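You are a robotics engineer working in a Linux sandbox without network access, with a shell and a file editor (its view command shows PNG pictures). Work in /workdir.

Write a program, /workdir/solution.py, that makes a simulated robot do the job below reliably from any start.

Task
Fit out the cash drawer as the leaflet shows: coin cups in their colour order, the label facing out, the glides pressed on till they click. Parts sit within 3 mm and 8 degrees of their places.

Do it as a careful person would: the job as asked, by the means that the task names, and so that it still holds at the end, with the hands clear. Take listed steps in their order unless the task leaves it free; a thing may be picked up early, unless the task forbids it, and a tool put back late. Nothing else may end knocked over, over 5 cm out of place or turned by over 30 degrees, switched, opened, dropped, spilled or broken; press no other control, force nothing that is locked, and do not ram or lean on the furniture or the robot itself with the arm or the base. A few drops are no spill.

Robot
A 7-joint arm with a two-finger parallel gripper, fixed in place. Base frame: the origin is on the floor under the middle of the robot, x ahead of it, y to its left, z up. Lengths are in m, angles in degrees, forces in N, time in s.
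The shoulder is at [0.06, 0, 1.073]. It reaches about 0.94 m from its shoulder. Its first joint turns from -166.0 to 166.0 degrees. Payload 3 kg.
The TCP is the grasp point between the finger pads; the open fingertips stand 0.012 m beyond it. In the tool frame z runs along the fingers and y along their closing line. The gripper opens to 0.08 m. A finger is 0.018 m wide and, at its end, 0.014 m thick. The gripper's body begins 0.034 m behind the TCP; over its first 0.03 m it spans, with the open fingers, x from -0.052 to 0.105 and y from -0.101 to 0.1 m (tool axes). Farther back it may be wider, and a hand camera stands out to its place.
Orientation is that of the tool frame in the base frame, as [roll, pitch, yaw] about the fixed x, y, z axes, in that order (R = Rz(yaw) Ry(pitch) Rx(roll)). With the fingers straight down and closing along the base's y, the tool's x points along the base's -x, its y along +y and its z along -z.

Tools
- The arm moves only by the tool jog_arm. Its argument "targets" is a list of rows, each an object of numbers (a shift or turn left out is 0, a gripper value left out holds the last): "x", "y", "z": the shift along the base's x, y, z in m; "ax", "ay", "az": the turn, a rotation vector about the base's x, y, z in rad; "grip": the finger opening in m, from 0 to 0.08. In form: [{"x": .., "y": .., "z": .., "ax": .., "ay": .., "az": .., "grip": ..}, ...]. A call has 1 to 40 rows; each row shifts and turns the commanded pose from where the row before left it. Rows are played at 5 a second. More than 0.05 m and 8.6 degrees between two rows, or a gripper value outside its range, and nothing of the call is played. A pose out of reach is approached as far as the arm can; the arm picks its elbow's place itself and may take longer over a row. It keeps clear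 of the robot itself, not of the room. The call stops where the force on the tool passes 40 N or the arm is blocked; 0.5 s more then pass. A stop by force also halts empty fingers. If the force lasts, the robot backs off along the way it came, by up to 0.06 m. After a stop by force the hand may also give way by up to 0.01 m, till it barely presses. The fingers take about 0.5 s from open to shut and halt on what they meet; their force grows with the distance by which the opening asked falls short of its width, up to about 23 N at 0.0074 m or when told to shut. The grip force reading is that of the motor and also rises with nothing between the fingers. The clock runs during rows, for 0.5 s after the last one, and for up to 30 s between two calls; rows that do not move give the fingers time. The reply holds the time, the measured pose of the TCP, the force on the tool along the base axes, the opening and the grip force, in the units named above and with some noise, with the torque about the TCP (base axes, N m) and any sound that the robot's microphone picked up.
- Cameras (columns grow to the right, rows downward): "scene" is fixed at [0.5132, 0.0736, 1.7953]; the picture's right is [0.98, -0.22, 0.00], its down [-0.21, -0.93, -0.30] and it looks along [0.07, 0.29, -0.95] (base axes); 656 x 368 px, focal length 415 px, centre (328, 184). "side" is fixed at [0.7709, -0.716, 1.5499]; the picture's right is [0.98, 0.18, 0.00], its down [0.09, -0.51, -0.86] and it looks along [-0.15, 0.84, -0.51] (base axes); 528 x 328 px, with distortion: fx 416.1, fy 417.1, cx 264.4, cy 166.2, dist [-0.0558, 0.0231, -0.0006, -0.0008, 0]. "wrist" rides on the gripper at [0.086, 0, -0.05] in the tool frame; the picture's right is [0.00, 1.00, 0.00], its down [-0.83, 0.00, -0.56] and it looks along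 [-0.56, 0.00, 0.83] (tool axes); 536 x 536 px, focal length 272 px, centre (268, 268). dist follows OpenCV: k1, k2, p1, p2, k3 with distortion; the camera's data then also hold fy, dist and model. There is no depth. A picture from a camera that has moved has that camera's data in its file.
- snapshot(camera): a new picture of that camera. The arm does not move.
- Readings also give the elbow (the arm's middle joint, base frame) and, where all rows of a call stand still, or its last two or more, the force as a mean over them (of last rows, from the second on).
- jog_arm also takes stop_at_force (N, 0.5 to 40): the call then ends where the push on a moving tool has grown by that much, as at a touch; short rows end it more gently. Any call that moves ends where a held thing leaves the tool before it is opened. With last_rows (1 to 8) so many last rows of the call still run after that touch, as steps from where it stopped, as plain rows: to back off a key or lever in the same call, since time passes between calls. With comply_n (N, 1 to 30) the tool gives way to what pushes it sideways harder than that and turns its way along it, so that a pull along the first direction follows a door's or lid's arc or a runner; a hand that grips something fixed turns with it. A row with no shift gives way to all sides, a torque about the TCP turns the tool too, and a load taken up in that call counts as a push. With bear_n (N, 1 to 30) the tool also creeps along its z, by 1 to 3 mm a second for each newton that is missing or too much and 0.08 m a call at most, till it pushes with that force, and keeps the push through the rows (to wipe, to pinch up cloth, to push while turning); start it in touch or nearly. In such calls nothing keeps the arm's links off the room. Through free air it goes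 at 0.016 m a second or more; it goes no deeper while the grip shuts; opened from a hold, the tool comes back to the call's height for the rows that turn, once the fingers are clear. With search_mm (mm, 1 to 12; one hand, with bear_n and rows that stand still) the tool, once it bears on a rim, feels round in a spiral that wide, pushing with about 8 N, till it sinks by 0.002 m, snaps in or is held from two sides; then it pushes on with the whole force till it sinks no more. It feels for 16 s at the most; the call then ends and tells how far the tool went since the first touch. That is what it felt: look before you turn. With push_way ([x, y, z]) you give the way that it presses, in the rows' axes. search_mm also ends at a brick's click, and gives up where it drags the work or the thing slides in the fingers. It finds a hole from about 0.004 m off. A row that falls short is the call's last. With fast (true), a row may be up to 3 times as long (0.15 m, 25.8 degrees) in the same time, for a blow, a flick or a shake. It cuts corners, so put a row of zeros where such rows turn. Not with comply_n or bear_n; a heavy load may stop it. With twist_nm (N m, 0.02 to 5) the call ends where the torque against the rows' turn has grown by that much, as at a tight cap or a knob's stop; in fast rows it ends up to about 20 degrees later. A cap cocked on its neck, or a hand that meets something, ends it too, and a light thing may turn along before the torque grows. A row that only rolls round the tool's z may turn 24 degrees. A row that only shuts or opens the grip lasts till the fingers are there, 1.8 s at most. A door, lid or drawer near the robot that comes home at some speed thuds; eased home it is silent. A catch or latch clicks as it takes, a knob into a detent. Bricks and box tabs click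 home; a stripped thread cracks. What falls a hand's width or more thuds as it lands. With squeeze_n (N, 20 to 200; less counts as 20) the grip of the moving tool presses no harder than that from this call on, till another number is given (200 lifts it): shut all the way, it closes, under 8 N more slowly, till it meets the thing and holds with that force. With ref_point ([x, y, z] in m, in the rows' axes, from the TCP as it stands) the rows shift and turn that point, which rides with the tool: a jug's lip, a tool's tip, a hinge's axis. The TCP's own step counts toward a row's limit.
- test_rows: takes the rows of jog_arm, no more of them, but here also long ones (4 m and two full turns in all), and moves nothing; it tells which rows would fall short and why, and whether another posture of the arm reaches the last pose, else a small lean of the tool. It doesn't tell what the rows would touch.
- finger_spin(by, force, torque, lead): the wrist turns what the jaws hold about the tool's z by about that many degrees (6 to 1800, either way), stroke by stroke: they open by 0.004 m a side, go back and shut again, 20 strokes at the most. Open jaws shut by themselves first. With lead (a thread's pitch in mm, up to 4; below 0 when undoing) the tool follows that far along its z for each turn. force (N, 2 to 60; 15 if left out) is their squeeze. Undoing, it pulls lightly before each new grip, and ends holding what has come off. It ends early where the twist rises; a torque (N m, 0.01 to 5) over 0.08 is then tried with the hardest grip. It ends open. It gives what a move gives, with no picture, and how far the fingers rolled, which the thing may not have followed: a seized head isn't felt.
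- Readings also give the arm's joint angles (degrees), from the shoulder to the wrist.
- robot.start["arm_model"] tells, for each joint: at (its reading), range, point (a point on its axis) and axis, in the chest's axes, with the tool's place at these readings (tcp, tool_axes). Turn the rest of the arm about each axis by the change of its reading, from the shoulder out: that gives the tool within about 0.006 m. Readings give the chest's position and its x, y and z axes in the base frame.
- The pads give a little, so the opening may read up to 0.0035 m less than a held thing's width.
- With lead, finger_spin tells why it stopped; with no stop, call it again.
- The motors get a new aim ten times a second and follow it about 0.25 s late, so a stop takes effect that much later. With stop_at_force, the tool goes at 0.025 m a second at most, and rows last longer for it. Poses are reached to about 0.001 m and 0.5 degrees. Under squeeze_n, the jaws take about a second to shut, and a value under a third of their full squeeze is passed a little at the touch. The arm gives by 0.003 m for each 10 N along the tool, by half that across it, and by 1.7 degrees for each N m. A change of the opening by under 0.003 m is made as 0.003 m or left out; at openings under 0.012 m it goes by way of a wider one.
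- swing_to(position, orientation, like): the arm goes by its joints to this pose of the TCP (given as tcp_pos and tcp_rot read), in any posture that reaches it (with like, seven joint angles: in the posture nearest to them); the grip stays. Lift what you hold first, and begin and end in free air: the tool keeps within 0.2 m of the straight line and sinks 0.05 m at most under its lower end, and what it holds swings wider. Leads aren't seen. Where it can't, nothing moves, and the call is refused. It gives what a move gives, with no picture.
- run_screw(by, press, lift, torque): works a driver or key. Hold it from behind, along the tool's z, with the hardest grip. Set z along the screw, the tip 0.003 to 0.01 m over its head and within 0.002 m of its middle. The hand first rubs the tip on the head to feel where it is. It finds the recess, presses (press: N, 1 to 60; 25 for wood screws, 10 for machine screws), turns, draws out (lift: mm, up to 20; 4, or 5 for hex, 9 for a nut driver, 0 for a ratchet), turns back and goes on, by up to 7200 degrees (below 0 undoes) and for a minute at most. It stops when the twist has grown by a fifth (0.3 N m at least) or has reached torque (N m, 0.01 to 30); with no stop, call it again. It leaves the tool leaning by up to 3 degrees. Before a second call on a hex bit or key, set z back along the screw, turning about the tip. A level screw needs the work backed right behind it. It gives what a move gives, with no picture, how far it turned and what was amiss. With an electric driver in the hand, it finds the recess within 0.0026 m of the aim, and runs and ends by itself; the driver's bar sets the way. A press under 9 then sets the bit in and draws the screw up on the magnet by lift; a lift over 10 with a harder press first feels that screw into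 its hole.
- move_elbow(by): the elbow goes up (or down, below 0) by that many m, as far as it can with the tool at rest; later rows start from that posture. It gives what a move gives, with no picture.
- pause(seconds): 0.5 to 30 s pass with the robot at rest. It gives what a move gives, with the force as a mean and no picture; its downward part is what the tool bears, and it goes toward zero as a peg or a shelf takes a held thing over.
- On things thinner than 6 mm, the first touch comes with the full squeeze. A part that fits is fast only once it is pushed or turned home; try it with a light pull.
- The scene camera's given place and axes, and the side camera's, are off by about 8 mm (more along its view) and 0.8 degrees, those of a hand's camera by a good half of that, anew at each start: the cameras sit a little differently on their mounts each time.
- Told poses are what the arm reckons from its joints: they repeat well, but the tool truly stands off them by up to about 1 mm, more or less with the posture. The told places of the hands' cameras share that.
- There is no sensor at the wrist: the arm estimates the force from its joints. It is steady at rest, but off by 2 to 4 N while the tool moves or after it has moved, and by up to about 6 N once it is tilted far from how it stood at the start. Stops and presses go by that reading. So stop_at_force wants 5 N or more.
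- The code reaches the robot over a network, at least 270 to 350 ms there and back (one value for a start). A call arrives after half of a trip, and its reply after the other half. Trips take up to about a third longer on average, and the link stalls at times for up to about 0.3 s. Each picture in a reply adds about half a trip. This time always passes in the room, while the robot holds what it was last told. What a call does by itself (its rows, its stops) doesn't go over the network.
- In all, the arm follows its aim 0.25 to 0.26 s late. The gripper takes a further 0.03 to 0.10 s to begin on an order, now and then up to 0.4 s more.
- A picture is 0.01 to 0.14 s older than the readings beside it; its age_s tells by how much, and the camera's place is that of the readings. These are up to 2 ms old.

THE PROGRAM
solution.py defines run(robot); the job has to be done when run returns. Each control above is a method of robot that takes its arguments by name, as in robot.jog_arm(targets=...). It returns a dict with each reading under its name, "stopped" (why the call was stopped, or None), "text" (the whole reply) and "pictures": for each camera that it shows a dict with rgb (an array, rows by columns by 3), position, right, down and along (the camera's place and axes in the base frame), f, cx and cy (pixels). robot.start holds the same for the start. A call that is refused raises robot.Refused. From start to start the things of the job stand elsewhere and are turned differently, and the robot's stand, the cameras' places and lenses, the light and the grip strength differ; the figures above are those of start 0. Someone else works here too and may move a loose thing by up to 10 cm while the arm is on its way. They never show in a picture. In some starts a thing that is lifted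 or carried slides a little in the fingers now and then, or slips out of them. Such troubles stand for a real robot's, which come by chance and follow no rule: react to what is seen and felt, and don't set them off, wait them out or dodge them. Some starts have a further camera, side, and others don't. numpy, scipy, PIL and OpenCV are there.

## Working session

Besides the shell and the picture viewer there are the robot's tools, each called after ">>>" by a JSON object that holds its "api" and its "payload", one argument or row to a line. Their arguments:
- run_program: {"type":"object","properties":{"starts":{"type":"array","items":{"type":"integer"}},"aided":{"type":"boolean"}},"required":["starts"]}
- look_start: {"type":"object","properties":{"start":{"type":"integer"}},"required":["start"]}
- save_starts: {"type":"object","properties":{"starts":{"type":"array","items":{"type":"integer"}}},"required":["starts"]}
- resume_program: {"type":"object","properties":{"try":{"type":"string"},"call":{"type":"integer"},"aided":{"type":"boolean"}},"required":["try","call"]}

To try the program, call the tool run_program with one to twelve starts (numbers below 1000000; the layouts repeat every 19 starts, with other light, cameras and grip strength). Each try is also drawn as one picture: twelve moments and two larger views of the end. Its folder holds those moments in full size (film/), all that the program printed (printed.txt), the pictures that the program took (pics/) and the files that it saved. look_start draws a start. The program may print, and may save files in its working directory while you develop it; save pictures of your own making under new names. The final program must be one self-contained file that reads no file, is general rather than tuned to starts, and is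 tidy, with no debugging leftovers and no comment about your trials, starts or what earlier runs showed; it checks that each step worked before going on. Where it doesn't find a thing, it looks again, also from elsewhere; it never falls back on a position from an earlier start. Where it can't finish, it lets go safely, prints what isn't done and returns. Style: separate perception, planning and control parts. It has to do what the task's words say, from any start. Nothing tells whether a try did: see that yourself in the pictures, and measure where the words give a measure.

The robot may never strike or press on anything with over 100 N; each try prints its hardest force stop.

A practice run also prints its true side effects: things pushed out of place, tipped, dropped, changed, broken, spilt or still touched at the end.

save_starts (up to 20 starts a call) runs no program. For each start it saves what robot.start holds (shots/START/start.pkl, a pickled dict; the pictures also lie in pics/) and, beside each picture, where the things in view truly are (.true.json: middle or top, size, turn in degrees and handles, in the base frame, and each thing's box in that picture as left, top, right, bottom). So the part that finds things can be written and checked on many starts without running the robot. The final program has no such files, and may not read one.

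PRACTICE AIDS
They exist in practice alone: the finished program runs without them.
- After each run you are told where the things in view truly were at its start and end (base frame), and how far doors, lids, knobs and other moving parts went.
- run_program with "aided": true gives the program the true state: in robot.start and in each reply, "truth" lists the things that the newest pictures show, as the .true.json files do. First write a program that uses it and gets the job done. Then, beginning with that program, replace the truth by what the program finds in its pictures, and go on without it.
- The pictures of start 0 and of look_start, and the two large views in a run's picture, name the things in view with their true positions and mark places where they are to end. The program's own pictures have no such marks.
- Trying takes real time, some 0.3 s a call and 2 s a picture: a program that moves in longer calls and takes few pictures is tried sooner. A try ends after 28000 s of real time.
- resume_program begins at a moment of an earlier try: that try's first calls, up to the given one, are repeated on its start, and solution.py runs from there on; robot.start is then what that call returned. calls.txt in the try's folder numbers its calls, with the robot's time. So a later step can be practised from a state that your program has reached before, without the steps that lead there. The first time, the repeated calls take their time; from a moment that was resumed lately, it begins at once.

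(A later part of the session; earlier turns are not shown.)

View /workdir/view/a.png

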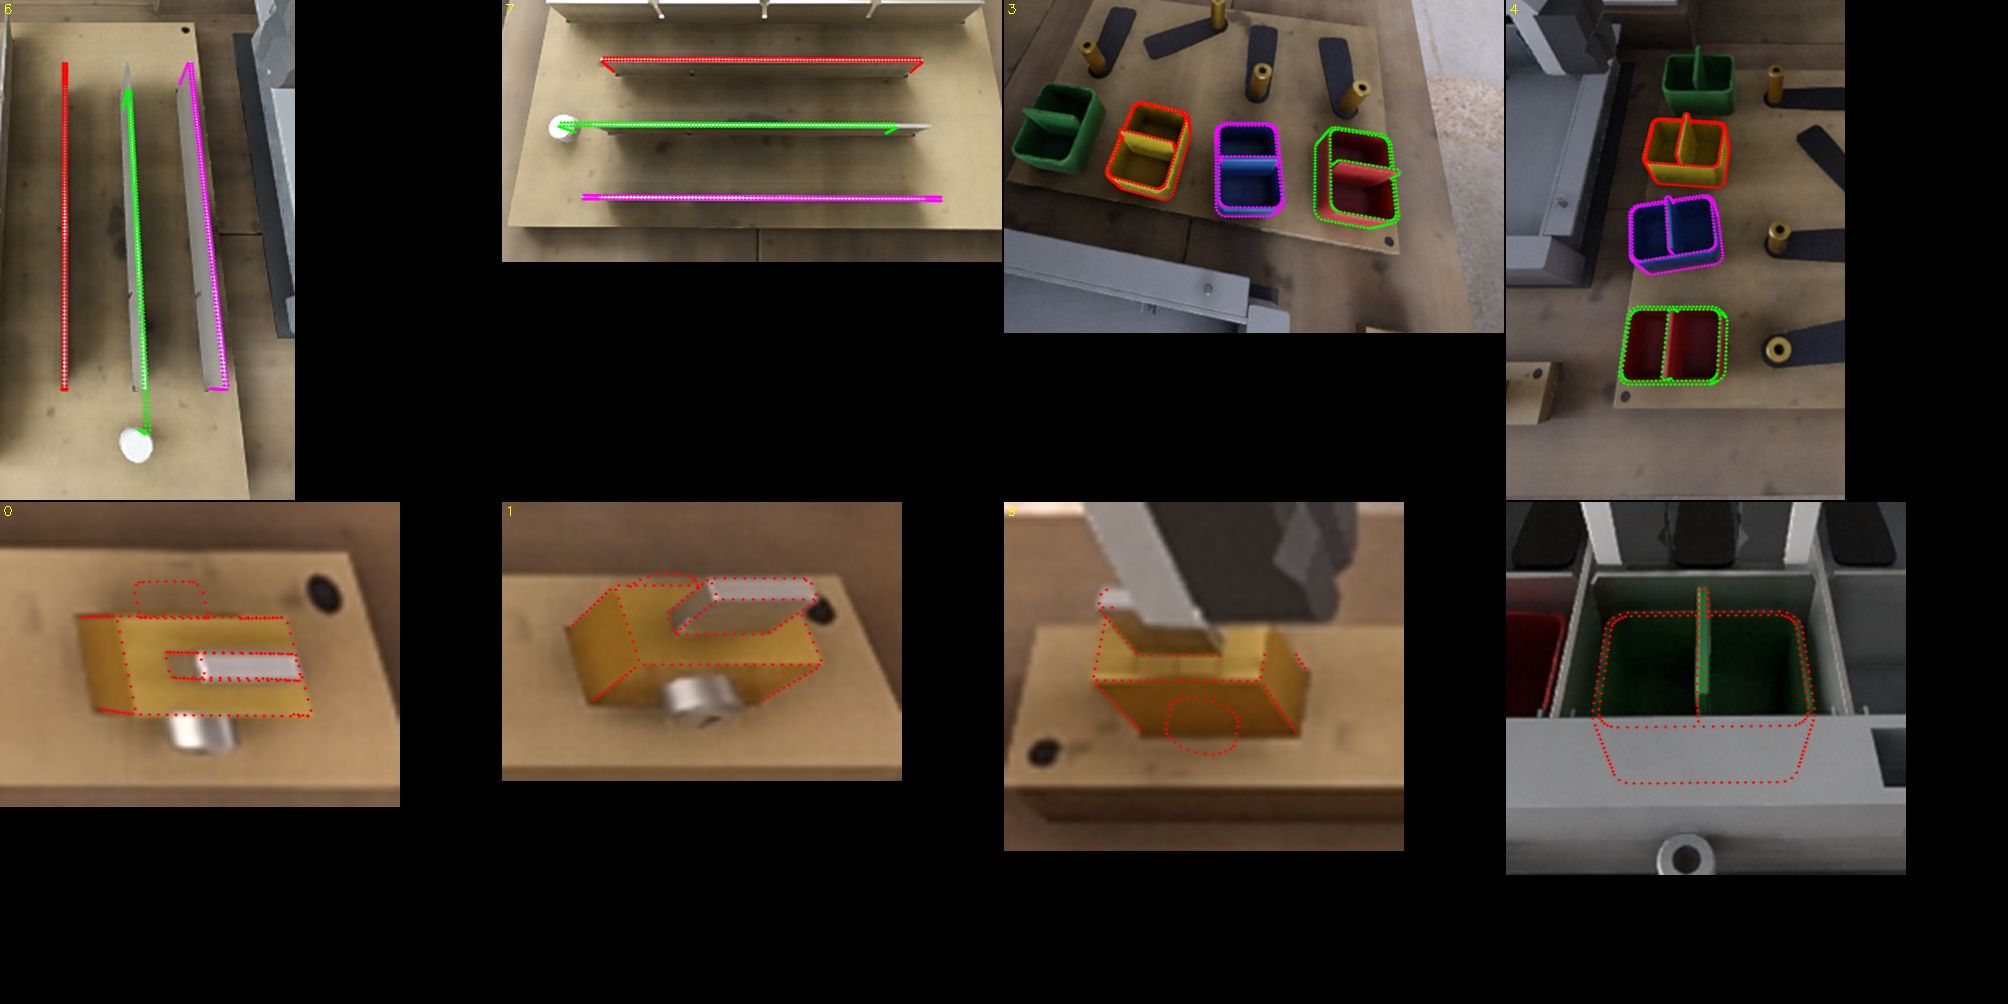

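```bash
cd /workdir && ls && wc -l src/*.py && cat src/00_head.py src/10_geometry.py src/20_shapes.py src/25_kinds.py
```

```text
dev
pics
runs
shots
solution.py
src
start0
view
   24 src/00_head.py
  233 src/10_geometry.py
  155 src/20_shapes.py
   87 src/25_kinds.py
  185 src/30_pictures.py
   59 src/35_search.py
   53 src/40_drawer.py
   56 src/45_colours.py
  154 src/50_bench.py
  156 src/60_planning.py
   63 src/70_arm.py
  177 src/75_hand.py
  163 src/80_job.py
 1565 total
"""Fits out the cash drawer as its leaflet shows.

The program has four parts: the shapes of the things, perception (finding those shapes in
pictures), planning (grasps that the arm can reach and that touch nothing) and control (the arm
and the steps of the job).
"""

import collections
import contextlib
import dataclasses
import functools
import itertools
import math

import cv2
import numpy as np
from scipy.ndimage import map_coordinates
from scipy.optimize import least_squares
from scipy.spatial import ConvexHull
from scipy.spatial.transform import Rotation


class Setback(Exception):
    """A step did not work."""
# ----------------------------------------------------------------------------
# Geometry helpers.  Lengths are in mm, angles in degrees, poses are 4x4.
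# ----------------------------------------------------------------------------

X, Y, Z = np.eye(3)


def pose(position=(0, 0, 0), turn=(0, 0, 0)):
    """A pose from a position and a rotation vector."""
    T = np.eye(4)
    T[:3, :3] = cv2.Rodrigues(np.radians(np.asarray(turn, float)))[0]
    T[:3, 3] = position
    return T


def upright(x, y, z, yaw=0.0):
    return pose((x, y, z), (0, 0, yaw))


def offset(six):
    return pose(six[:3], six[3:6])


def inverse(T):
    out = np.eye(4)
    out[:3, :3] = T[:3, :3].T
    out[:3, 3] = -T[:3, :3].T @ T[:3, 3]
    return out


def apply(T, points):
    return np.asarray(points, float) @ T[:3, :3].T + T[:3, 3]


def turn_of(R):
    """The rotation vector of a rotation matrix or pose."""
    return Rotation.from_matrix(R[:3, :3]).as_rotvec(degrees=True)


def yaw_of(T):
    return math.degrees(math.atan2(T[1, 0], T[0, 0]))


def tilt_of(T):
    return math.degrees(math.acos(np.clip(T[2, 2], -1, 1)))


def about(pivot, six):
    """A shift and a turn about the pivot."""
    return pose(pivot) @ offset(six) @ pose(-np.asarray(pivot, float))


def levelled(T, pivot=(0, 0, 0)):
    """The upright pose with the same yaw that has the pivot at the same place."""
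    return upright(*apply(T, pivot), yaw_of(T)) @ pose(-np.asarray(pivot, float))


def change(a, b):
    """The shift and the rotation vector that lead from pose a to pose b."""
    return np.r_[b[:3, 3] - a[:3, 3], turn_of(b[:3, :3] @ a[:3, :3].T)]


def steps(a, b, length, angle=7.0):
    """Poses on the straight way from a to b, no more than that length and angle apart."""
    way = change(a, b)
    count = max(1, math.ceil(max(np.linalg.norm(way[:3]) / length, np.linalg.norm(way[3:]) / angle)))
    return [moved(a, way * (i + 1) / count) for i in range(count)]


def moved(T, six):
    """The pose shifted and turned about its own origin, along the base's axes."""
    out = offset(six) @ T
    out[:3, 3] = T[:3, 3] + six[:3]
    return out


def wrap(angle, period=360.0):
    return (angle + period / 2) % period - period / 2


def unit(v):
    v = np.asarray(v, float)
    return v / np.maximum(np.linalg.norm(v, axis=-1, keepdims=True), 1e-12)


def shifted(T, by):
    out = T.copy()
    out[:3, 3] += by
    return out


def grid(*axes):
    """All combinations of the values on the axes, one a row."""
    return np.stack(np.meshgrid(*axes, indexing="ij"), -1).reshape(-1, len(axes)).astype(float)


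def span(half, step):
    n = int(round(half / step))
    return np.arange(-n, n + 1) * step


def circle(radius, z, count=24):
    turn = np.radians(np.arange(count) * 360 / count)
    return np.c_[radius * np.cos(turn), radius * np.sin(turn), np.full(count, z)]


def rounded(half_x, half_y, radius, z):
    """The corners of a level rectangle with round corners, anticlockwise."""
    arcs = apply(upright(0, 0, 0, 11.25), circle(radius / math.cos(math.radians(11.25)), z, 16))
    return arcs + np.sign(arcs) * (half_x - radius, half_y - radius, 0)


class Shape:
    """A rigid thing as a camera sees it: edges, round flanks, and solids that hide them.

    An edge's light is 1 where its left side is the brighter one, -1 where its right side is,
    and 0 where either may be.
    """

    def __init__(self, spacing=2.0):
        self.spacing = spacing
        self.points = np.zeros((0, 3))
        self.tangents = np.zeros((0, 3))
        self.lights = np.zeros(0)
        self.flanks = []
        self.bodies = []
        self.solids = []
        self.corners = []
        self.margin = 0.7

    def _add(self, points, tangents, light):
        self.lights = np.r_[self.lights, np.full(len(points), light)]
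        self.points = np.vstack([self.points, points])
        self.tangents = np.vstack([self.tangents, unit(tangents)])
        return self

    def _stations(self, length):
        n = max(2, int(length / self.spacing))
        return (np.arange(n)[:, None] + 0.5) / n

    def line(self, a, b, light=0):
        a, b = np.array(a, float), np.array(b, float)
        s = self._stations(np.linalg.norm(b - a))
        return self._add(a + s * (b - a), np.tile(b - a, (len(s), 1)), light)

    def path(self, corners, light=0, closed=False):
        for a, b in zip(corners, list(corners[1:]) + ([corners[0]] if closed else [])):
            self.line(a, b, light)
        return self

    def ring(self, centre, radius, light=0, axes=(X, Y), arc=(0, 360)):
        n = max(int(abs(arc[1] - arc[0]) / 24), int(np.radians(abs(arc[1] - arc[0])) * radius / self.spacing))
        a = np.radians(arc[0] + (arc[1] - arc[0]) * (np.arange(n)[:, None] + 0.5) / n)
        return self._add(centre + radius * (np.cos(a) * axes[0] + np.sin(a) * axes[1]),
                         np.cos(a) * axes[1] - np.sin(a) * axes[0], light)

    def flank(self, a, b, radius, light=0, radius_b=None):
        """The two outlines of a cylinder or cone from a to b; light is 1 if it is brighter than the ground."""
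        self.flanks.append((np.array(a, float), np.array(b, float), radius, radius_b or radius, light))
        return self

    def hull(self, corners):
        self.solids.append(np.unique(ConvexHull(corners).equations.round(6), axis=0))
        self.corners.append(np.asarray(corners, float))
        return self

    def body(self, corners, light=0):
        """A convex solid that shows by its silhouette; light is 1 if it is brighter than the ground."""
        self.bodies.append((np.asarray(corners, float), light))
        return self.hull(corners)

    def block(self, low, high):
        return self.hull(grid(*zip(low, high)))

    def rod(self, a, b, radius):
        a, b = np.array(a, float), np.array(b, float)
        side = np.linalg.svd((b - a)[None])[2][1:]
        rim = circle(radius, 0, 12)[:, :2] @ side
        return self.hull(np.vstack([a + rim, b + rim]))

    def box(self, low, high):
        """A solid block with all its edges."""
        corners = grid(*zip(low, high))
        for i, j in itertools.combinations(range(8), 2):
            if np.count_nonzero(corners[i] != corners[j]) == 1:
                self.line(corners[i], corners[j])
        return self.block(low, high)

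    def hides(self, points, eye, margin=-0.3):
        """Which points have one of the solids, grown by margin, between them and the eye."""
        hidden = np.zeros(len(points), bool)
        for planes in self.solids:
            at_point = points @ planes[:, :3].T + planes[:, 3] - margin
            at_eye = planes[:, :3] @ eye + planes[:, 3] - margin
            cross = at_point / np.where(at_point == at_eye, 1e-9, at_point - at_eye)
            enter = np.where(at_point > 0, np.where(at_eye > 0, 2, cross), 0).max(1)
            leave = np.where((at_point <= 0) & (at_eye > 0), cross, 1).min(1)
            hidden |= enter < leave
        return hidden

    def distance(self, points):
        """About how far the nearest of the points is from the solids; below zero inside them."""
        return min((points @ planes[:, :3].T + planes[:, 3]).max(1).min() for planes in self.solids)

    def outline(self, eye):
        """Points, tangents and lights of all that shows from the eye."""
        points, tangents, lights = [self.points], [self.tangents], [self.lights]
        for a, b, ra, rb, light in self.flanks:
            axis = unit(b - a)
            across = (eye - a) - axis * ((eye - a) @ axis)
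            cos = max(ra, rb) / max(np.linalg.norm(across), 1e-6)
            s = self._stations(np.linalg.norm(b - a))
            for side in (-1, 1) if cos < 0.8 else ():
                out = cos * unit(across) + side * math.sqrt(1 - cos ** 2) * np.cross(axis, unit(across))
                start, run = a + ra * out, b - a + (rb - ra) * out
                points.append(start + s * run)
                tangents.append(np.tile(unit(run), (len(s), 1)))
                lights.append(np.full(len(s), side * light))
        for corners, light in self.bodies:
            ahead = unit(corners.mean(0) - eye)
            right = np.linalg.svd(ahead[None])[2][1]
            local = (corners - eye) @ np.c_[right, np.cross(right, ahead), ahead]
            rim = corners[cv2.convexHull((local[:, :2] / local[:, 2:]).astype(np.float32), returnPoints=False)[:, 0]]
            runs = np.roll(rim, -1, 0) - rim
            ends = np.cumsum(np.linalg.norm(runs, axis=1))
            s = self._stations(ends[-1])[:, 0] * ends[-1]
            side = np.searchsorted(ends, s)
            points.append(rim[side] + runs[side] - (ends[side] - s)[:, None] * unit(runs[side]))
            tangents.append(unit(runs[side]))
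            lights.append(np.full(len(s), light))
        points, tangents, lights = np.vstack(points), np.vstack(tangents), np.concatenate(lights)
        shown = ~self.hides(points, eye)
        return points[shown], tangents[shown], lights[shown]
# ----------------------------------------------------------------------------
# The shapes of the things
#
# The drawer's frame lies on the table under the middle of its tray: x to the right, y to the
# rear.  A part's frame lies at the middle of its foot and has the drawer's axes once it is fitted.
# ----------------------------------------------------------------------------

RIM, FLOOR, FRONT = 53.0, 6.0, -121.85
CELLS = (-108.0, -36.0, 36.0, 108.0)
CROSS_GUIDES, LONG_GUIDE, PIN_ROW = (-72.0, 0.0, 72.0), -46.75, 84.0
POCKET, HOLDER, SOCKETS = (89.95, -110.8), (-91.9, -123.6), (0.0, -128.2)
STUDS = [(x, y) for y in (80.1, -76.8) for x in (-155.1, 155.1)]


def drawer_shape():
    shape = Shape(2.5)
    x, y, (px, py), hx = 143.35, 99.77, POCKET, HOLDER[0]
    shape.line((-148, FRONT, RIM), (px - 9, FRONT, RIM), 1).line((px + 9, FRONT, RIM), (148, FRONT, RIM), 1)
    shape.line((-140, -y, RIM), (140, -y, RIM), -1).line((-140, y, RIM), (140, y, RIM), 1)
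    shape.line((-140, 102.95, RIM), (140, 102.95, RIM), -1).line((-140, FRONT, 3.3), (140, FRONT, 3.3), 1)
    shape.path([(px + a, py + b, RIM) for a, b in
                ((-6.6, -7.4), (-15.4, -7.4), (-15.4, 7.4), (15.4, 7.4), (15.4, -7.4), (6.6, -7.4))], 1)
    shape.block((-152, FRONT, 0), (152, -y, RIM)).block((-146, y, 0), (146, 103, RIM))
    for side in (-1, 1):
        shape.line((side * 164, -97, 52.85), (side * 164, 98, 52.85), side)
        shape.line((side * x, -97, RIM), (side * x, 97, RIM), -side)
        shape.line((side * 152.1, -120, RIM), (side * 152.1, -102, RIM), side)
        shape.line((px + side * 6.6, FRONT, 37), (px + side * 6.6, FRONT, 52))
        shape.block((side * x, -y, 0), (side * 164, 103, 52.85))
        socket = np.array([side * 32, SOCKETS[1], 0])
        shape.ring(socket + 37.15 * Z, 3.2, -1).flank(socket + 16 * Z, socket + 33 * Z, 6.7)
        shape.rod(socket + 14 * Z, socket + 36.5 * Z, 6.6)
        shape.line((hx + side * 28.2, -128.4, 17), (hx + side * 28.2, -128.4, 42))
        shape.line((hx + side * 22.75, -128.4, 20), (hx + side * 22.75, -128.4, 40))
        shape.block((hx + side * 22.75, -128.4, 15.4), (hx + side * 28.2, FRONT, 41))
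        for wall in (-1, 1):
            shape.line((side * 138, LONG_GUIDE + wall * 1.3, 10), (side * 138, LONG_GUIDE + wall * 1.3, 42), wall * side)
            for guide in CROSS_GUIDES:
                shape.line((guide + wall * 1.3, side * 95, 10), (guide + wall * 1.3, side * 95, 42), -wall * side)
    for cell in CELLS:
        shape.flank((cell, PIN_ROW, 14), (cell, PIN_ROW, 40), 2.95)
    for stud in STUDS:
        shape.flank((*stud, 54), (*stud, 59), 2.4).rod((*stud, RIM), (*stud, 61), 2.3)
    return shape


def leaflet_shape():
    """The room that the leaflet and its stand take up behind the drawer."""
    return Shape().hull([(x, y, z) for x in (-225, 225) for y, z in ((128, 0), (132, 40), (277, 322), (330, 0))])


def divider_shape(half, slots=()):
    shape = Shape(2.0)
    cuts = [-half] + [slot + side * 3.8 for slot in slots for side in (-1, 1)] + [half]
    for a, b in zip(cuts[::2], cuts[1::2]):
        shape.line((a + 1, -1, 44), (b - 1, -1, 44), 1).line((a + 1, 1, 44), (b - 1, 1, 44), -1)
    for x, y in grid((-half, half), (-1, 1)):
        shape.line((x, y, 20), (x, y, 43))
    return shape.block((-half, -1, 0), (half, 1, 44))


def plate_ends(length, height):
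    """The two ends of a plate's bright top edge."""
    shape = Shape(0.25)
    for side in (-1, 1):
        shape.line((side * length / 2, -0.6, height), (side * length / 2, 0.6, height), side)
    return shape


def plate_corners(length, height):
    """The four corners of a plate that is seen edge-on."""
    shape = Shape(0.25)
    for x, z in grid((-length / 2, length / 2), (0, height)):
        shape.line((x, -0.6, z), (x, 0.6, z))
    return shape.block((-length / 2, -1, 0), (length / 2, 1, height))


def weight_shape():
    shape = Shape(2.0)
    shape.ring(36.8 * Z, 3.25, -1).body(np.vstack([circle(7, 2), circle(7, 36.1), circle(6.2, 36.9)]))
    shape.ring(2 * Z, 11.1, -1, arc=(0, 180)).line((-8, -76.1, 2), (8, -76.1, 2), -1)
    shape.line((14.5, -64, 2), (11.1, 0, 2), -1).line((-11.1, 0, 2), (-14.5, -64, 2), -1)
    return shape.block((-11, -76, 0), (11, 7, 2))


def cup_shape():
    shape = Shape(2.5)
    shape.body(np.vstack([rounded(28.3, 20.3, 5.3, 0.2), rounded(30, 22, 7, 2.8), rounded(30, 22, 7, 33.4)]))
    shape.path(rounded(28.27, 20.23, 5.5, 33.65), -1, closed=True)
    return shape.body(grid((-1.4, 1.4), (-19, 19), (33, 45.7)))


def lock_shape():
    shape = Shape(1.5)
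    shape.path([(-15, -7, 30), (15, -7, 30), (15, 7, 30), (-15, 7, 30)], closed=True).block((-15, -7, 0), (15, 7, 30))
    for x, y in grid((-15, 15), (-7, 7)):
        shape.line((x, y, 12), (x, y, 29))
    shape.box((-7.8, -1.8, 30), (7.8, 1.8, 44))
    return shape.body(apply(pose((0, -7, 18.45), (90, 0, 0)), np.vstack([circle(5.9, 0), circle(5.9, 4.6), circle(5, 5.5)])))


def label_shape():
    shape = Shape(1.5)
    shape.line((-24, -1, 38), (24, -1, 38), 1).line((-24, 1, 38), (24, 1, 38), -1)
    for x, y in grid((-25, 25), (-1, 1)):
        shape.line((x, y, 12), (x, y, 37))
    return shape.block((-25, -1, 0), (25, 1, 38))


def pull_shape():
    """The pull's frame lies midway between the tips of its pins."""
    shape = Shape(1.5)
    for x in (-32, 32):
        shape.ring((x, 0, 29.25), 3.95).flank((x, 0, 21), (x, 0, 27.5), 5.4).rod((x, 0, 20), (x, 0, 28.5), 5.3)
        shape.flank((x, 0, 12), (x, 0, 19), 2.95).rod((x, 0, 0), (x, 0, 20), 2.9)
        shape.flank((x, -7, 24.25), (x, -19, 24.25), 3.9).rod((x, 0, 24.25), (x, -24, 24.25), 3.8)
    return shape.flank((-24, -26.1, 24.25), (24, -26.1, 24.25), 3.9).rod((-30, -26.1, 24.25), (30, -26.1, 24.25), 3.8)


def glide_shape():
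    return Shape(1.5).ring(12 * Z, 6.85).body(np.vstack([circle(8, 0), circle(8, 10.7), circle(6.85, 12)]))


FINGERTIP = 12.0


def finger_shape(opening):
    """The two fingers, in the tool frame."""
    shape, gap = Shape(), opening / 2
    shape.margin = 0.0
    for side in (-1, 1):
        shape.block((-10, side * (gap - 0.3), -10), (10, side * (gap + 14.5), 12))
        shape.hull(np.vstack([grid((-10.5, 10.5), side * (gap + np.array([5, 15.5])), [-6]),
                              grid((-12, 12), side * (gap + np.array([13, 27])), [-24]),
                              grid((-12, 12), side * (gap + np.array([13, 29])), [-40])]))
    return shape


@functools.cache
def hand_points(opening):
    """Points on the hand wherever it could come to touch something, in the tool frame."""
    def skin(low, high, step=6.0):
        points = grid(*(np.linspace(a, b, max(2, math.ceil(abs(b - a) / step) + 1)) for a, b in zip(low, high)))
        return points[((points == low) | (points == high)).any(1)]

    gap = opening / 2
    fingers = np.vstack([skin((-9, gap, -6), (9, gap + 14, 12), 3)]
                        + [skin((-11, gap + out - 8, z), (11, gap + out, z - 0.1))
                           for out, z in ((17, -11), (20.5, -16), (24, -21), (27, -26))])
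    return np.vstack([fingers, fingers * (1, -1, 1), skin((-23, -101, -40), (23, 101, -34)),
                      skin((68, -17, -85), (105, 17, -44)), skin((-52, -60, -85), (-30, 60, -42), 8),
                      skin((-45, -104, -150), (35, 104, -60), 25), skin((-55, -55, -300), (55, 55, -150), 40)])


DRAWER, LEAFLET = drawer_shape(), leaflet_shape()
@dataclasses.dataclass(eq=False)
class Kind:
    """A kind of part: how it looks, where the kit keeps it, how it is held and how it is fitted."""

    name: str
    shape: Shape
    store: tuple         # the side of the drawer on which its board lies: x0, x1, y0, y1
    levels: tuple        # the heights at which its foot may stand
    period: float        # the turn after which it is the same again; 0 if it is round
    places: list         # its places in the drawer
    grip: tuple          # the point by which it is held
    headings: tuple      # the ways that the hand may face there
    width: float         # its width between the fingers
    tips: float          # the fingertips stay above this height on it
    sway: tuple          # how far it may be turned in the hand, about the tool's axes
    mouth: float         # the height of its foot at which it enters its place
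    play: float          # how well it has to be lined up there
    entered: float       # the height of its foot below which it may be let go
    push: float = 0.0    # the force with which it is pressed home; 0 if it just stands there
    crown: tuple = ()    # the point at which it is pressed
    sag: float = 0.0     # how far it leans about its x on its board
    lowest: float = 0.0  # the height of its foot at which the fingers come down on the drawer
    lead: tuple = ()     # a way in, corner first and along the walls: x, y, height of its foot, turn about y

    @property
    def corners(self):
        return np.vstack(self.shape.corners)

    @property
    def size(self):
        return np.ptp(self.corners, axis=0)

    @property
    def opening(self):
        return min(80.0, max(self.width + 10, 15))

    @property
    def is_plate(self):
        return self.size[1] < 3

    @property
    def is_long(self):
        return self.size[0] > 150

    def grasped(self, opening):
        return max(0.35 * self.width, self.width - 4) < opening < self.width + 2


LEFT, RIGHT, AHEAD = (-480, -170, -270, 170), (175, 440, -270, 150), (-170, 170, -250, -145)
IN_SLOT, LOOSE, ALL_ROUND = (5,), (0, 6, 12, 18), tuple(range(0, 360, 10))
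SLOT_DEPTH = 13.0

LONG_DIVIDER = Kind(
    "long divider", divider_shape(142, CROSS_GUIDES), LEFT, IN_SLOT, 180, [upright(0, LONG_GUIDE, FLOOR)],
    grip=(0, 0, 28), headings=(0, 180), width=2, tips=16, sway=(0.15, 0.3, 0.1),
    mouth=RIM, play=0.5, entered=17, push=10, crown=(36, 0, 44))
CROSS_DIVIDER = Kind(
    "cross divider", divider_shape(99), LEFT, IN_SLOT, 360, [upright(x, 0, FLOOR, 90) for x in CROSS_GUIDES],
    grip=(-20, 0, 28), headings=(0,), width=2, tips=16, sway=(0.15, 0.3, 0.1),
    mouth=RIM, play=0.5, entered=17, push=10, crown=(0, 0, 44))
WEIGHT = Kind(
    "note weight", weight_shape(), RIGHT, LOOSE, 360, [upright(x, PIN_ROW, FLOOR) for x in CELLS],
    grip=(0, 0, 31), headings=ALL_ROUND, width=14, tips=5, sway=(0.3, 1.2, 3),
    mouth=45, play=0.5, entered=28)
CUP = Kind(
    "coin cup", cup_shape(), RIGHT, LOOSE, 180, [upright(x, -73.75, FLOOR) for x in CELLS],
    grip=(0, 0, 34), headings=(90, 270), width=3, tips=15, sway=(0.3, 0.7, 0.3),
    mouth=RIM, play=0.6, entered=26)
LOCK = Kind(
    "lock", lock_shape(), AHEAD, IN_SLOT, 360, [upright(*POCKET, 23)],
    grip=(0, 0, 42), headings=(0, 180), width=3.6, tips=32.5, sway=(0.2, 0.7, 0.2),
    mouth=RIM, play=0.3, entered=40, push=20, crown=(0, 0, 44))
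LABEL = Kind(
    "label", label_shape(), AHEAD, IN_SLOT, 360, [upright(*HOLDER, 18.6)],
    grip=(0, 0, 35), headings=(0, 180), width=2, tips=20, sway=(0.2, 0.5, 0.2),
    mouth=RIM + 2.5, play=0.45, entered=35.5, push=15, crown=(0, 0, 38), lowest=RIM + 13.5 - 35,
    lead=((1.5, -0.9, 49.5, -5), (1.5, 0.5, 46.5, -5), (1.5, 0.5, 43.3, -5), (-0.8, 0.5, 43.3, -5),
          (-0.7, 0.5, 39.5, -4), (0, 0, 36, 0)))
PULL = Kind(
    "pull", pull_shape(), AHEAD, IN_SLOT, 360, [upright(*SOCKETS, 17.15)],
    grip=(0, -16.5, 25), headings=(90,), width=71.8, tips=14.5, sway=(1, 2, 0.5),
    mouth=37.2, play=0.4, entered=28, push=20, crown=(0, -6, 29.25), sag=3)
GLIDE = Kind(
    "glide", glide_shape(), LEFT, LOOSE, 0, [upright(*stud, RIM) for stud in STUDS],
    grip=(0, 0, 12), headings=ALL_ROUND, width=16, tips=1.3, sway=(0.3, 1.5, 0.01),
    mouth=61, play=0.45, entered=57.5, push=32, crown=(0, 0, 12))
KINDS = (LONG_DIVIDER, CROSS_DIVIDER, WEIGHT, CUP, LOCK, LABEL, PULL, GLIDE)
```

```bash
cd /workdir && cat src/30_pictures.py src/35_search.py src/45_colours.py
```

```text
# ----------------------------------------------------------------------------
# Perception: pictures, and fitting shapes to their edges
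# ----------------------------------------------------------------------------

GAMMA = 2.2


class Picture:
    """A camera picture with its pose and, for the hand camera, the hand that shows in it."""

    def __init__(self, data, tool=None, opening=None):
        self.rgb = np.asarray(data["rgb"])
        self.size = np.array(self.rgb.shape[1::-1])
        u, _, vt = np.linalg.svd(np.c_[data["right"], data["down"], data["along"]])
        self.told = np.eye(4)
        self.told[:3, :3] = u @ vt
        self.told[:3, 3] = 1000 * np.asarray(data["position"])
        self.camera = self.told
        self.focal = np.array([data["f"], data.get("fy", data["f"])])
        self.centre = np.array([data["cx"], data["cy"]]) - 0.5
        self.distortion = data.get("dist")
        self.tool, self.opening = tool, opening
        self.blockers = [] if tool is None else [(finger_shape(opening), tool)]
        self.tone = np.sqrt(self.rgb.astype(np.float32) + 8) * 16
        self.linear = (self.rgb.astype(np.float32) + 8) ** GAMMA
        self._gradients = {}

    def mounted(self, correction):
        """Applies the correction of the camera's mount."""
        self.camera = self.told @ correction
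        return self

    @property
    def eye(self):
        return self.camera[:3, 3]

    def pixels(self, local):
        """Pixels of points given in the camera's frame."""
        n = local[..., :2] / np.maximum(local[..., 2:], 1e-3)
        if self.distortion is not None:
            r2 = np.minimum((n ** 2).sum(-1, keepdims=True), 1.5)
            n = n * (1 + self.distortion[0] * r2 + self.distortion[1] * r2 ** 2)
        return n * self.focal + self.centre

    def project(self, points):
        return self.pixels(apply(inverse(self.camera), points))

    def rays(self, pixels):
        n = (np.asarray(pixels, float) - self.centre) / self.focal
        return np.concatenate([n, np.ones_like(n[..., :1])], -1) @ self.camera[:3, :3].T

    def on_level(self, pixels, z):
        """Where the rays through the pixels meet the level z."""
        rays = self.rays(pixels)
        return self.eye + rays * (z - self.eye[2]) / np.minimum(rays[..., 2:], -1e-6)

    def inside(self, pixels, border=5):
        return ((pixels > border) & (pixels < self.size - 1 - border)).all(-1)

    def shows(self, points, others=()):
        """Which points lie in the picture with neither the hand nor the other things before them."""
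        shown = self.inside(self.project(points))
        for shape, T in itertools.chain(self.blockers, others):
            back = inverse(T)
            shown[shown] = ~shape.hides(apply(back, points[shown]), apply(back, self.eye), shape.margin)
        return shown

    def colours(self, points):
        """The colours at points of the base frame."""
        px = self.project(points).astype(np.float32).reshape(-1, points.shape[-2], 2)
        return cv2.remap(self.rgb, px, None, cv2.INTER_LINEAR).reshape(points.shape).astype(np.float32)

    def gradients(self, blur):
        """Products of the colour gradients (xx, xy, yy), and the gradient of brightness."""
        if blur not in self._gradients:
            smooth = cv2.GaussianBlur(self.tone, (0, 0), blur)
            gx, gy = (cv2.Sobel(smooth, cv2.CV_32F, *d) / 8 for d in ((1, 0), (0, 1)))
            self._gradients[blur] = (np.dstack([(a * b).mean(2) for a, b in ((gx, gx), (gx, gy), (gy, gy))]),
                                     np.dstack([gx.mean(2), gy.mean(2)]))
        return self._gradients[blur]

    def contrast(self, pixels, normals, lights, blur):
        """From 0 to 1: how clearly an edge with these normals and lights passes through the pixels."""
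        px = pixels.astype(np.float32).reshape(-1, pixels.shape[-2], 2)
        g, slope = (cv2.remap(m, px, None, cv2.INTER_LINEAR).reshape(pixels.shape[:-1] + (-1,))
                    for m in self.gradients(blur))
        nx, ny = normals[..., 0], normals[..., 1]
        across = g[..., 0] * nx * nx + 2 * g[..., 1] * nx * ny + g[..., 2] * ny * ny
        clear = np.sqrt(np.maximum(across - 2 * (g[..., 0] + g[..., 2] - across), 0))
        clear = np.where(lights * (slope[..., 0] * nx + slope[..., 1] * ny) < 0, 0.1 * clear, clear)
        return clear / (clear + 6.0 / (0.8 + blur))

    def edges_near(self, pixels, normals, lights, reach):
        """For each pixel, the distance along its normal to the edge that stands out, and its strength."""
        taps = span(reach + 1.5, 0.5)
        along = normals[:, ::-1] * (1, -1)
        px = (pixels[:, None, None] + taps[:, None, None] * normals[:, None, None]
              + span(2, 1)[:, None] * along[:, None, None])
        samples = cv2.remap(self.linear, px.astype(np.float32).reshape(len(px), -1, 2), None,
                            cv2.INTER_CUBIC, borderMode=cv2.BORDER_REPLICATE)
        profile = samples.reshape(len(px), len(taps), -1, 3).mean(2)
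        rise = (profile[:, 4:] - profile[:, :-4] + profile[:, 3:-1] - profile[:, 1:-3]) / 3
        slope, taps = np.sqrt((rise ** 2).mean(2)), taps[3:-3]
        left, mid, right = slope[:, :-2], slope[:, 1:-1], slope[:, 2:]
        level = np.maximum(profile[:, 3:-3].mean(2), 1.0)
        merit = np.where((mid >= left) & (mid > right), mid, 0) * 8 / GAMMA * level ** (0.5 / GAMMA - 1)
        merit[lights[:, None] * rise[:, 1:-1].sum(2) < 0] = 0
        best = (np.sqrt(merit) * np.exp(-0.5 * (taps / (0.8 * reach)) ** 2)).argmax(1)
        left, mid, right, merit = (a[np.arange(len(px)), best] for a in (left, mid, right, merit))
        fine = 0.25 * (left - right) / np.minimum(left - 2 * mid + right, -1e-6)
        return taps[best] + np.clip(fine, -0.25, 0.25), merit


class Sighting:
    """The part of a shape's outline that shows in a picture when the shape stands at a pose."""

    def __init__(self, picture, shape, T, others=()):
        self.picture = picture
        points, tangents, lights = shape.outline(apply(inverse(T), picture.eye))
        self.total = len(points)
        shown = picture.shows(apply(T, points), others)
        self.points, self.tangents, self.lights = points[shown], tangents[shown], lights[shown]

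    def image(self, T):
        """Pixels and their normals for a pose, or for a stack of poses, in the base frame."""
        local = inverse(self.picture.camera) @ T
        R, t = np.swapaxes(local[..., :3, :3], -1, -2), local[..., None, :3, 3]
        pixels = self.picture.pixels(self.points @ R + t)
        run = self.picture.pixels((self.points + 0.1 * self.tangents) @ R + t) - pixels
        return pixels, unit(run[..., ::-1] * (1, -1))

    def scores(self, poses, blur):
        """Mean edge contrast along the outline for each pose."""
        if len(self.points) == 0:
            return np.zeros(len(poses))
        chunks = np.array_split(poses, 1 + len(poses) * len(self.points) // 200000)
        return np.concatenate([self.picture.contrast(*self.image(c), self.lights, blur).mean(1) for c in chunks])

    def match(self, T, reach):
        """Pairs the outline with the nearest edges of the picture."""
        self.pixels, self.normals = self.image(T)
        self.distance, self.strength = np.zeros(0), np.zeros(0)
        if len(self.points):
            self.distance, self.strength = self.picture.edges_near(self.pixels, self.normals, self.lights, reach)
        self.weight = np.clip((self.strength - 1.0) / 4.0, 0, 1)
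        return self

    def misfit(self, T):
        pixels = self.picture.pixels(apply(inverse(self.picture.camera) @ T, self.points))
        return ((pixels - self.pixels) * self.normals).sum(1) - self.distance


class Fit:
    """What a fit found: its parameters, their covariance, and how much of the outline lay on edges."""

    def __init__(self, x, covariance, good):
        self.x, self.covariance = x, covariance
        self.count, self.support = int(good.sum()), good.sum() / max(len(good), 1)


def fit_edges(views, placement, prior, start=None, reaches=(4, 2.5, 2)):
    """Finds the parameters that lay shapes on the pictures' edges.

    views are (picture, shape, hiding things); placement(x) gives one pose for each of them;
    prior is the spread that each parameter is expected to have about zero.
    """
    prior = np.asarray(prior, float)
    x = np.zeros(len(prior)) if start is None else np.array(start, float)
    for reach in reaches:
        seen = [Sighting(p, shape, T, others).match(T, reach)
                for (p, shape, others), T in zip(views, placement(x))]

        def misfit(at):
            return np.concatenate([s.misfit(T) for s, T in zip(seen, placement(at))])

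        trust = np.concatenate([s.weight for s in seen])
        error = misfit(x)
        J = np.stack([(misfit(x + 0.01 * e) - error) / 0.01 for e in np.eye(len(x))], 1)
        step = np.zeros(len(x))
        for scale in np.geomspace(reach / 2, reach / 4, 8):
            w = 2.0 * trust / (1 + ((error + J @ step) / scale) ** 2) ** 2
            H = J.T @ (J * w[:, None]) + np.diag(prior ** -2)
            step = -np.linalg.solve(H, J.T @ (w * error) + x / prior ** 2)
        x, error = x + step, error + J @ step
    return Fit(x, np.linalg.inv(H), (abs(error) < 1.0) & (trust > 0.2))
def sweep(pictures, shape, frame, region, levels, yaws, cell, blur, count=6, others=(), apart=(12, 12)):
    """The likeliest upright poses of a shape in a region (x0, x1, y0, y1) of a frame, by its edges.

    Gives (evidence, pose) pairs, the best first, that lie this far apart along the shape's x or y.
    """
    pad = int(np.linalg.norm(np.vstack(shape.corners)[:, :2], axis=1).max() / cell) + 3
    xs, ys = (low + cell * np.arange(-pad, int((high - low) / cell) + 1 + pad) for low, high in (region[:2], region[2:]))
    nx, ny, ground = len(xs) - 2 * pad, len(ys) - 2 * pad, grid(xs, ys, [0]).reshape(len(xs), len(ys), 3)
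    storey = max(cell, 3.0)

    @functools.cache
    def layer(picture, height):
        points = apply(frame, ground + height * storey * Z)
        shown = picture.shows(points[::2, ::2].reshape(-1, 3), others).reshape(points[::2, ::2].shape[:2])
        pixels = picture.project(points)
        runs = [(picture.project(points + 0.1 * axis) - pixels).astype(np.float32) for axis in frame[:3, :3].T]
        return pixels, runs, shown.repeat(2, 0).repeat(2, 1)[:len(xs), :len(ys)]

    @functools.cache
    def response(picture, height, heading, light):
        pixels, runs, shown = layer(picture, height)
        run = runs[2] if heading is None else math.cos(heading) * runs[0] + math.sin(heading) * runs[1]
        return np.where(shown, picture.contrast(pixels, unit(run[..., ::-1] * (1, -1)), light, blur) - 0.25, 0).astype(np.float32)

    best, choice = np.full((nx, ny), -np.inf), np.zeros((nx, ny, 2))
    for yaw in yaws:
        turn = upright(0, 0, 0, yaw)
        middle = frame @ upright(np.mean(region[:2]), np.mean(region[2:]), np.mean(levels), yaw)
        marks = []
        for picture in pictures:
            points, tangents, lights = shape.outline(apply(inverse(middle), picture.eye))
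            pick = np.unique(np.linspace(0, len(points) - 1, 90).astype(int))
            for point, tangent, light in zip(apply(turn, points[pick]), apply(turn, tangents[pick]), lights[pick]):
                half, step = divmod(round(math.atan2(tangent[1], tangent[0]) * 8 / math.pi), 8)
                heading, sense = (None, np.sign(tangent[2])) if abs(tangent[2]) > 0.7 else (step * math.pi / 8, (-1) ** half)
                marks.append((picture, point[2], heading, light * sense, *(pad + np.round(point[:2] / cell).astype(int))))
        for level in levels:
            total = np.zeros((nx, ny), np.float32)
            for picture, z, heading, light, i, j in marks:
                total += response(picture, round((level + z) / storey), heading, light)[i:i + nx, j:j + ny]
            total *= len(pictures) / len(marks)
            choice[total > best] = level, yaw
            best = np.maximum(best, total)
    found, places = [], ground[pad:pad + nx, pad:pad + ny]
    while len(found) < count and best.max() > 0:
        i, j = np.unravel_index(best.argmax(), best.shape)
        T = upright(*places[i, j, :2], *choice[i, j])
        found.append((best[i, j], frame @ T))
        best[(abs(apply(inverse(T), places)[..., :2]) < apart).all(-1)] = 0
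    return found


def settle(pictures, shape, T, prior, others=(), reaches=(4, 2.5, 2), pivot=(0, 0, 0)):
    """Refines a shape's pose; prior is its spread along and about the shape's own axes. Gives the pose and the fit."""
    def placement(x):
        return [T @ about(pivot, x)] * len(pictures)

    fit = fit_edges([(picture, shape, others) for picture in pictures], placement, np.maximum(prior, 1e-3), reaches=reaches)
    return placement(fit.x)[0], fit
# ----------------------------------------------------------------------------
# Perception: colours, and the leaflet
# ----------------------------------------------------------------------------

HUES = {"red": (335, 378, 0.35), "yellow": (38, 70, 0.38), "green": (80, 170, 0.22), "blue": (195, 255, 0.28)}


def colour_masks(rgb, white, strictness=1.0):
    """For each cup colour, which of the pixels have its hue and enough saturation."""
    hsv = cv2.cvtColor((rgb / (255 * white)).astype(np.float32).reshape(-1, 1, 3), cv2.COLOR_RGB2HSV).reshape(rgb.shape)
    return {name: ((hsv[..., 0] - low) % 360 < high - low) & (hsv[..., 1] > least * strictness) & (hsv[..., 2] > 0.08)
            for name, (low, high, least) in HUES.items()}


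def surface_colours(pictures, T, points, others=()):
    """The colours at those of a thing's points that show in the pictures."""
    points = apply(T, points)
    return np.vstack([p.colours(points)[p.shows(points, others)] for p in pictures])


def leaflet_patches(picture, drawer, mask):
    """The largest patches of a mask that lie on the leaflet, as (how far right, centre, area)."""
    mask = cv2.morphologyEx(mask.astype(np.uint8), cv2.MORPH_CLOSE, np.ones((3, 3)))
    _, _, stats, centres = cv2.connectedComponentsWithStats(mask)
    eye, rays, areas = apply(inverse(drawer), picture.eye), picture.rays(centres) @ drawer[:3, :3], stats[:, 4]
    keep = np.flatnonzero(LEAFLET.hides(eye + 1000 * rays, eye) & (areas > 20) & (areas < 3000))
    return [(rays[i, 0] / rays[i, 1], centres[i], areas[i]) for i in keep[np.argsort(-areas[keep])][:7]]


def read_cup_order(picture, drawer, white):
    """The cups' colours from left to right in the leaflet's drawings of the drawer, or None."""
    smooth = cv2.GaussianBlur(picture.rgb.astype(np.float32), (0, 0), 1.0)
    votes = collections.Counter()
    for strictness in (0.7, 1.0, 1.3):
        patches = [[(*patch, name) for patch in leaflet_patches(picture, drawer, mask)]
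                   for name, mask in colour_masks(smooth, white, strictness).items()]
        for row in itertools.product(*patches):
            _, centres, areas, names = zip(*sorted(row, key=lambda patch: patch[0]))
            gaps = np.diff(centres, axis=0)
            pitch = np.linalg.norm(gaps.mean(0))
            even = np.linalg.norm(gaps - gaps.mean(0), axis=1).max() < 0.25 * pitch
            if even and max(areas) < 2.2 * min(areas) and pitch < 1.9 * math.sqrt(np.mean(areas)):
                votes[names] += sum(areas)
    order, weight = (votes.most_common(1) or [(None, 0)])[0]
    return order if weight > 0.75 * sum(votes.values()) else None


def print_on(pictures, T):
    """How strongly print shows on the front of a label at this pose."""
    points = apply(T, grid(span(17, 0.7), [-1], np.arange(17, 24)))
    marks = [0.0]
    for picture in pictures:
        if unit(apply(inverse(T), picture.eye))[1] < -0.2 and picture.shows(points).all():
            tone = np.log(picture.colours(points)[:, 1] + 8).reshape(-1, 7)
            marks.append(abs(tone[4:] - tone[:-4]).mean())
    return max(marks)
```

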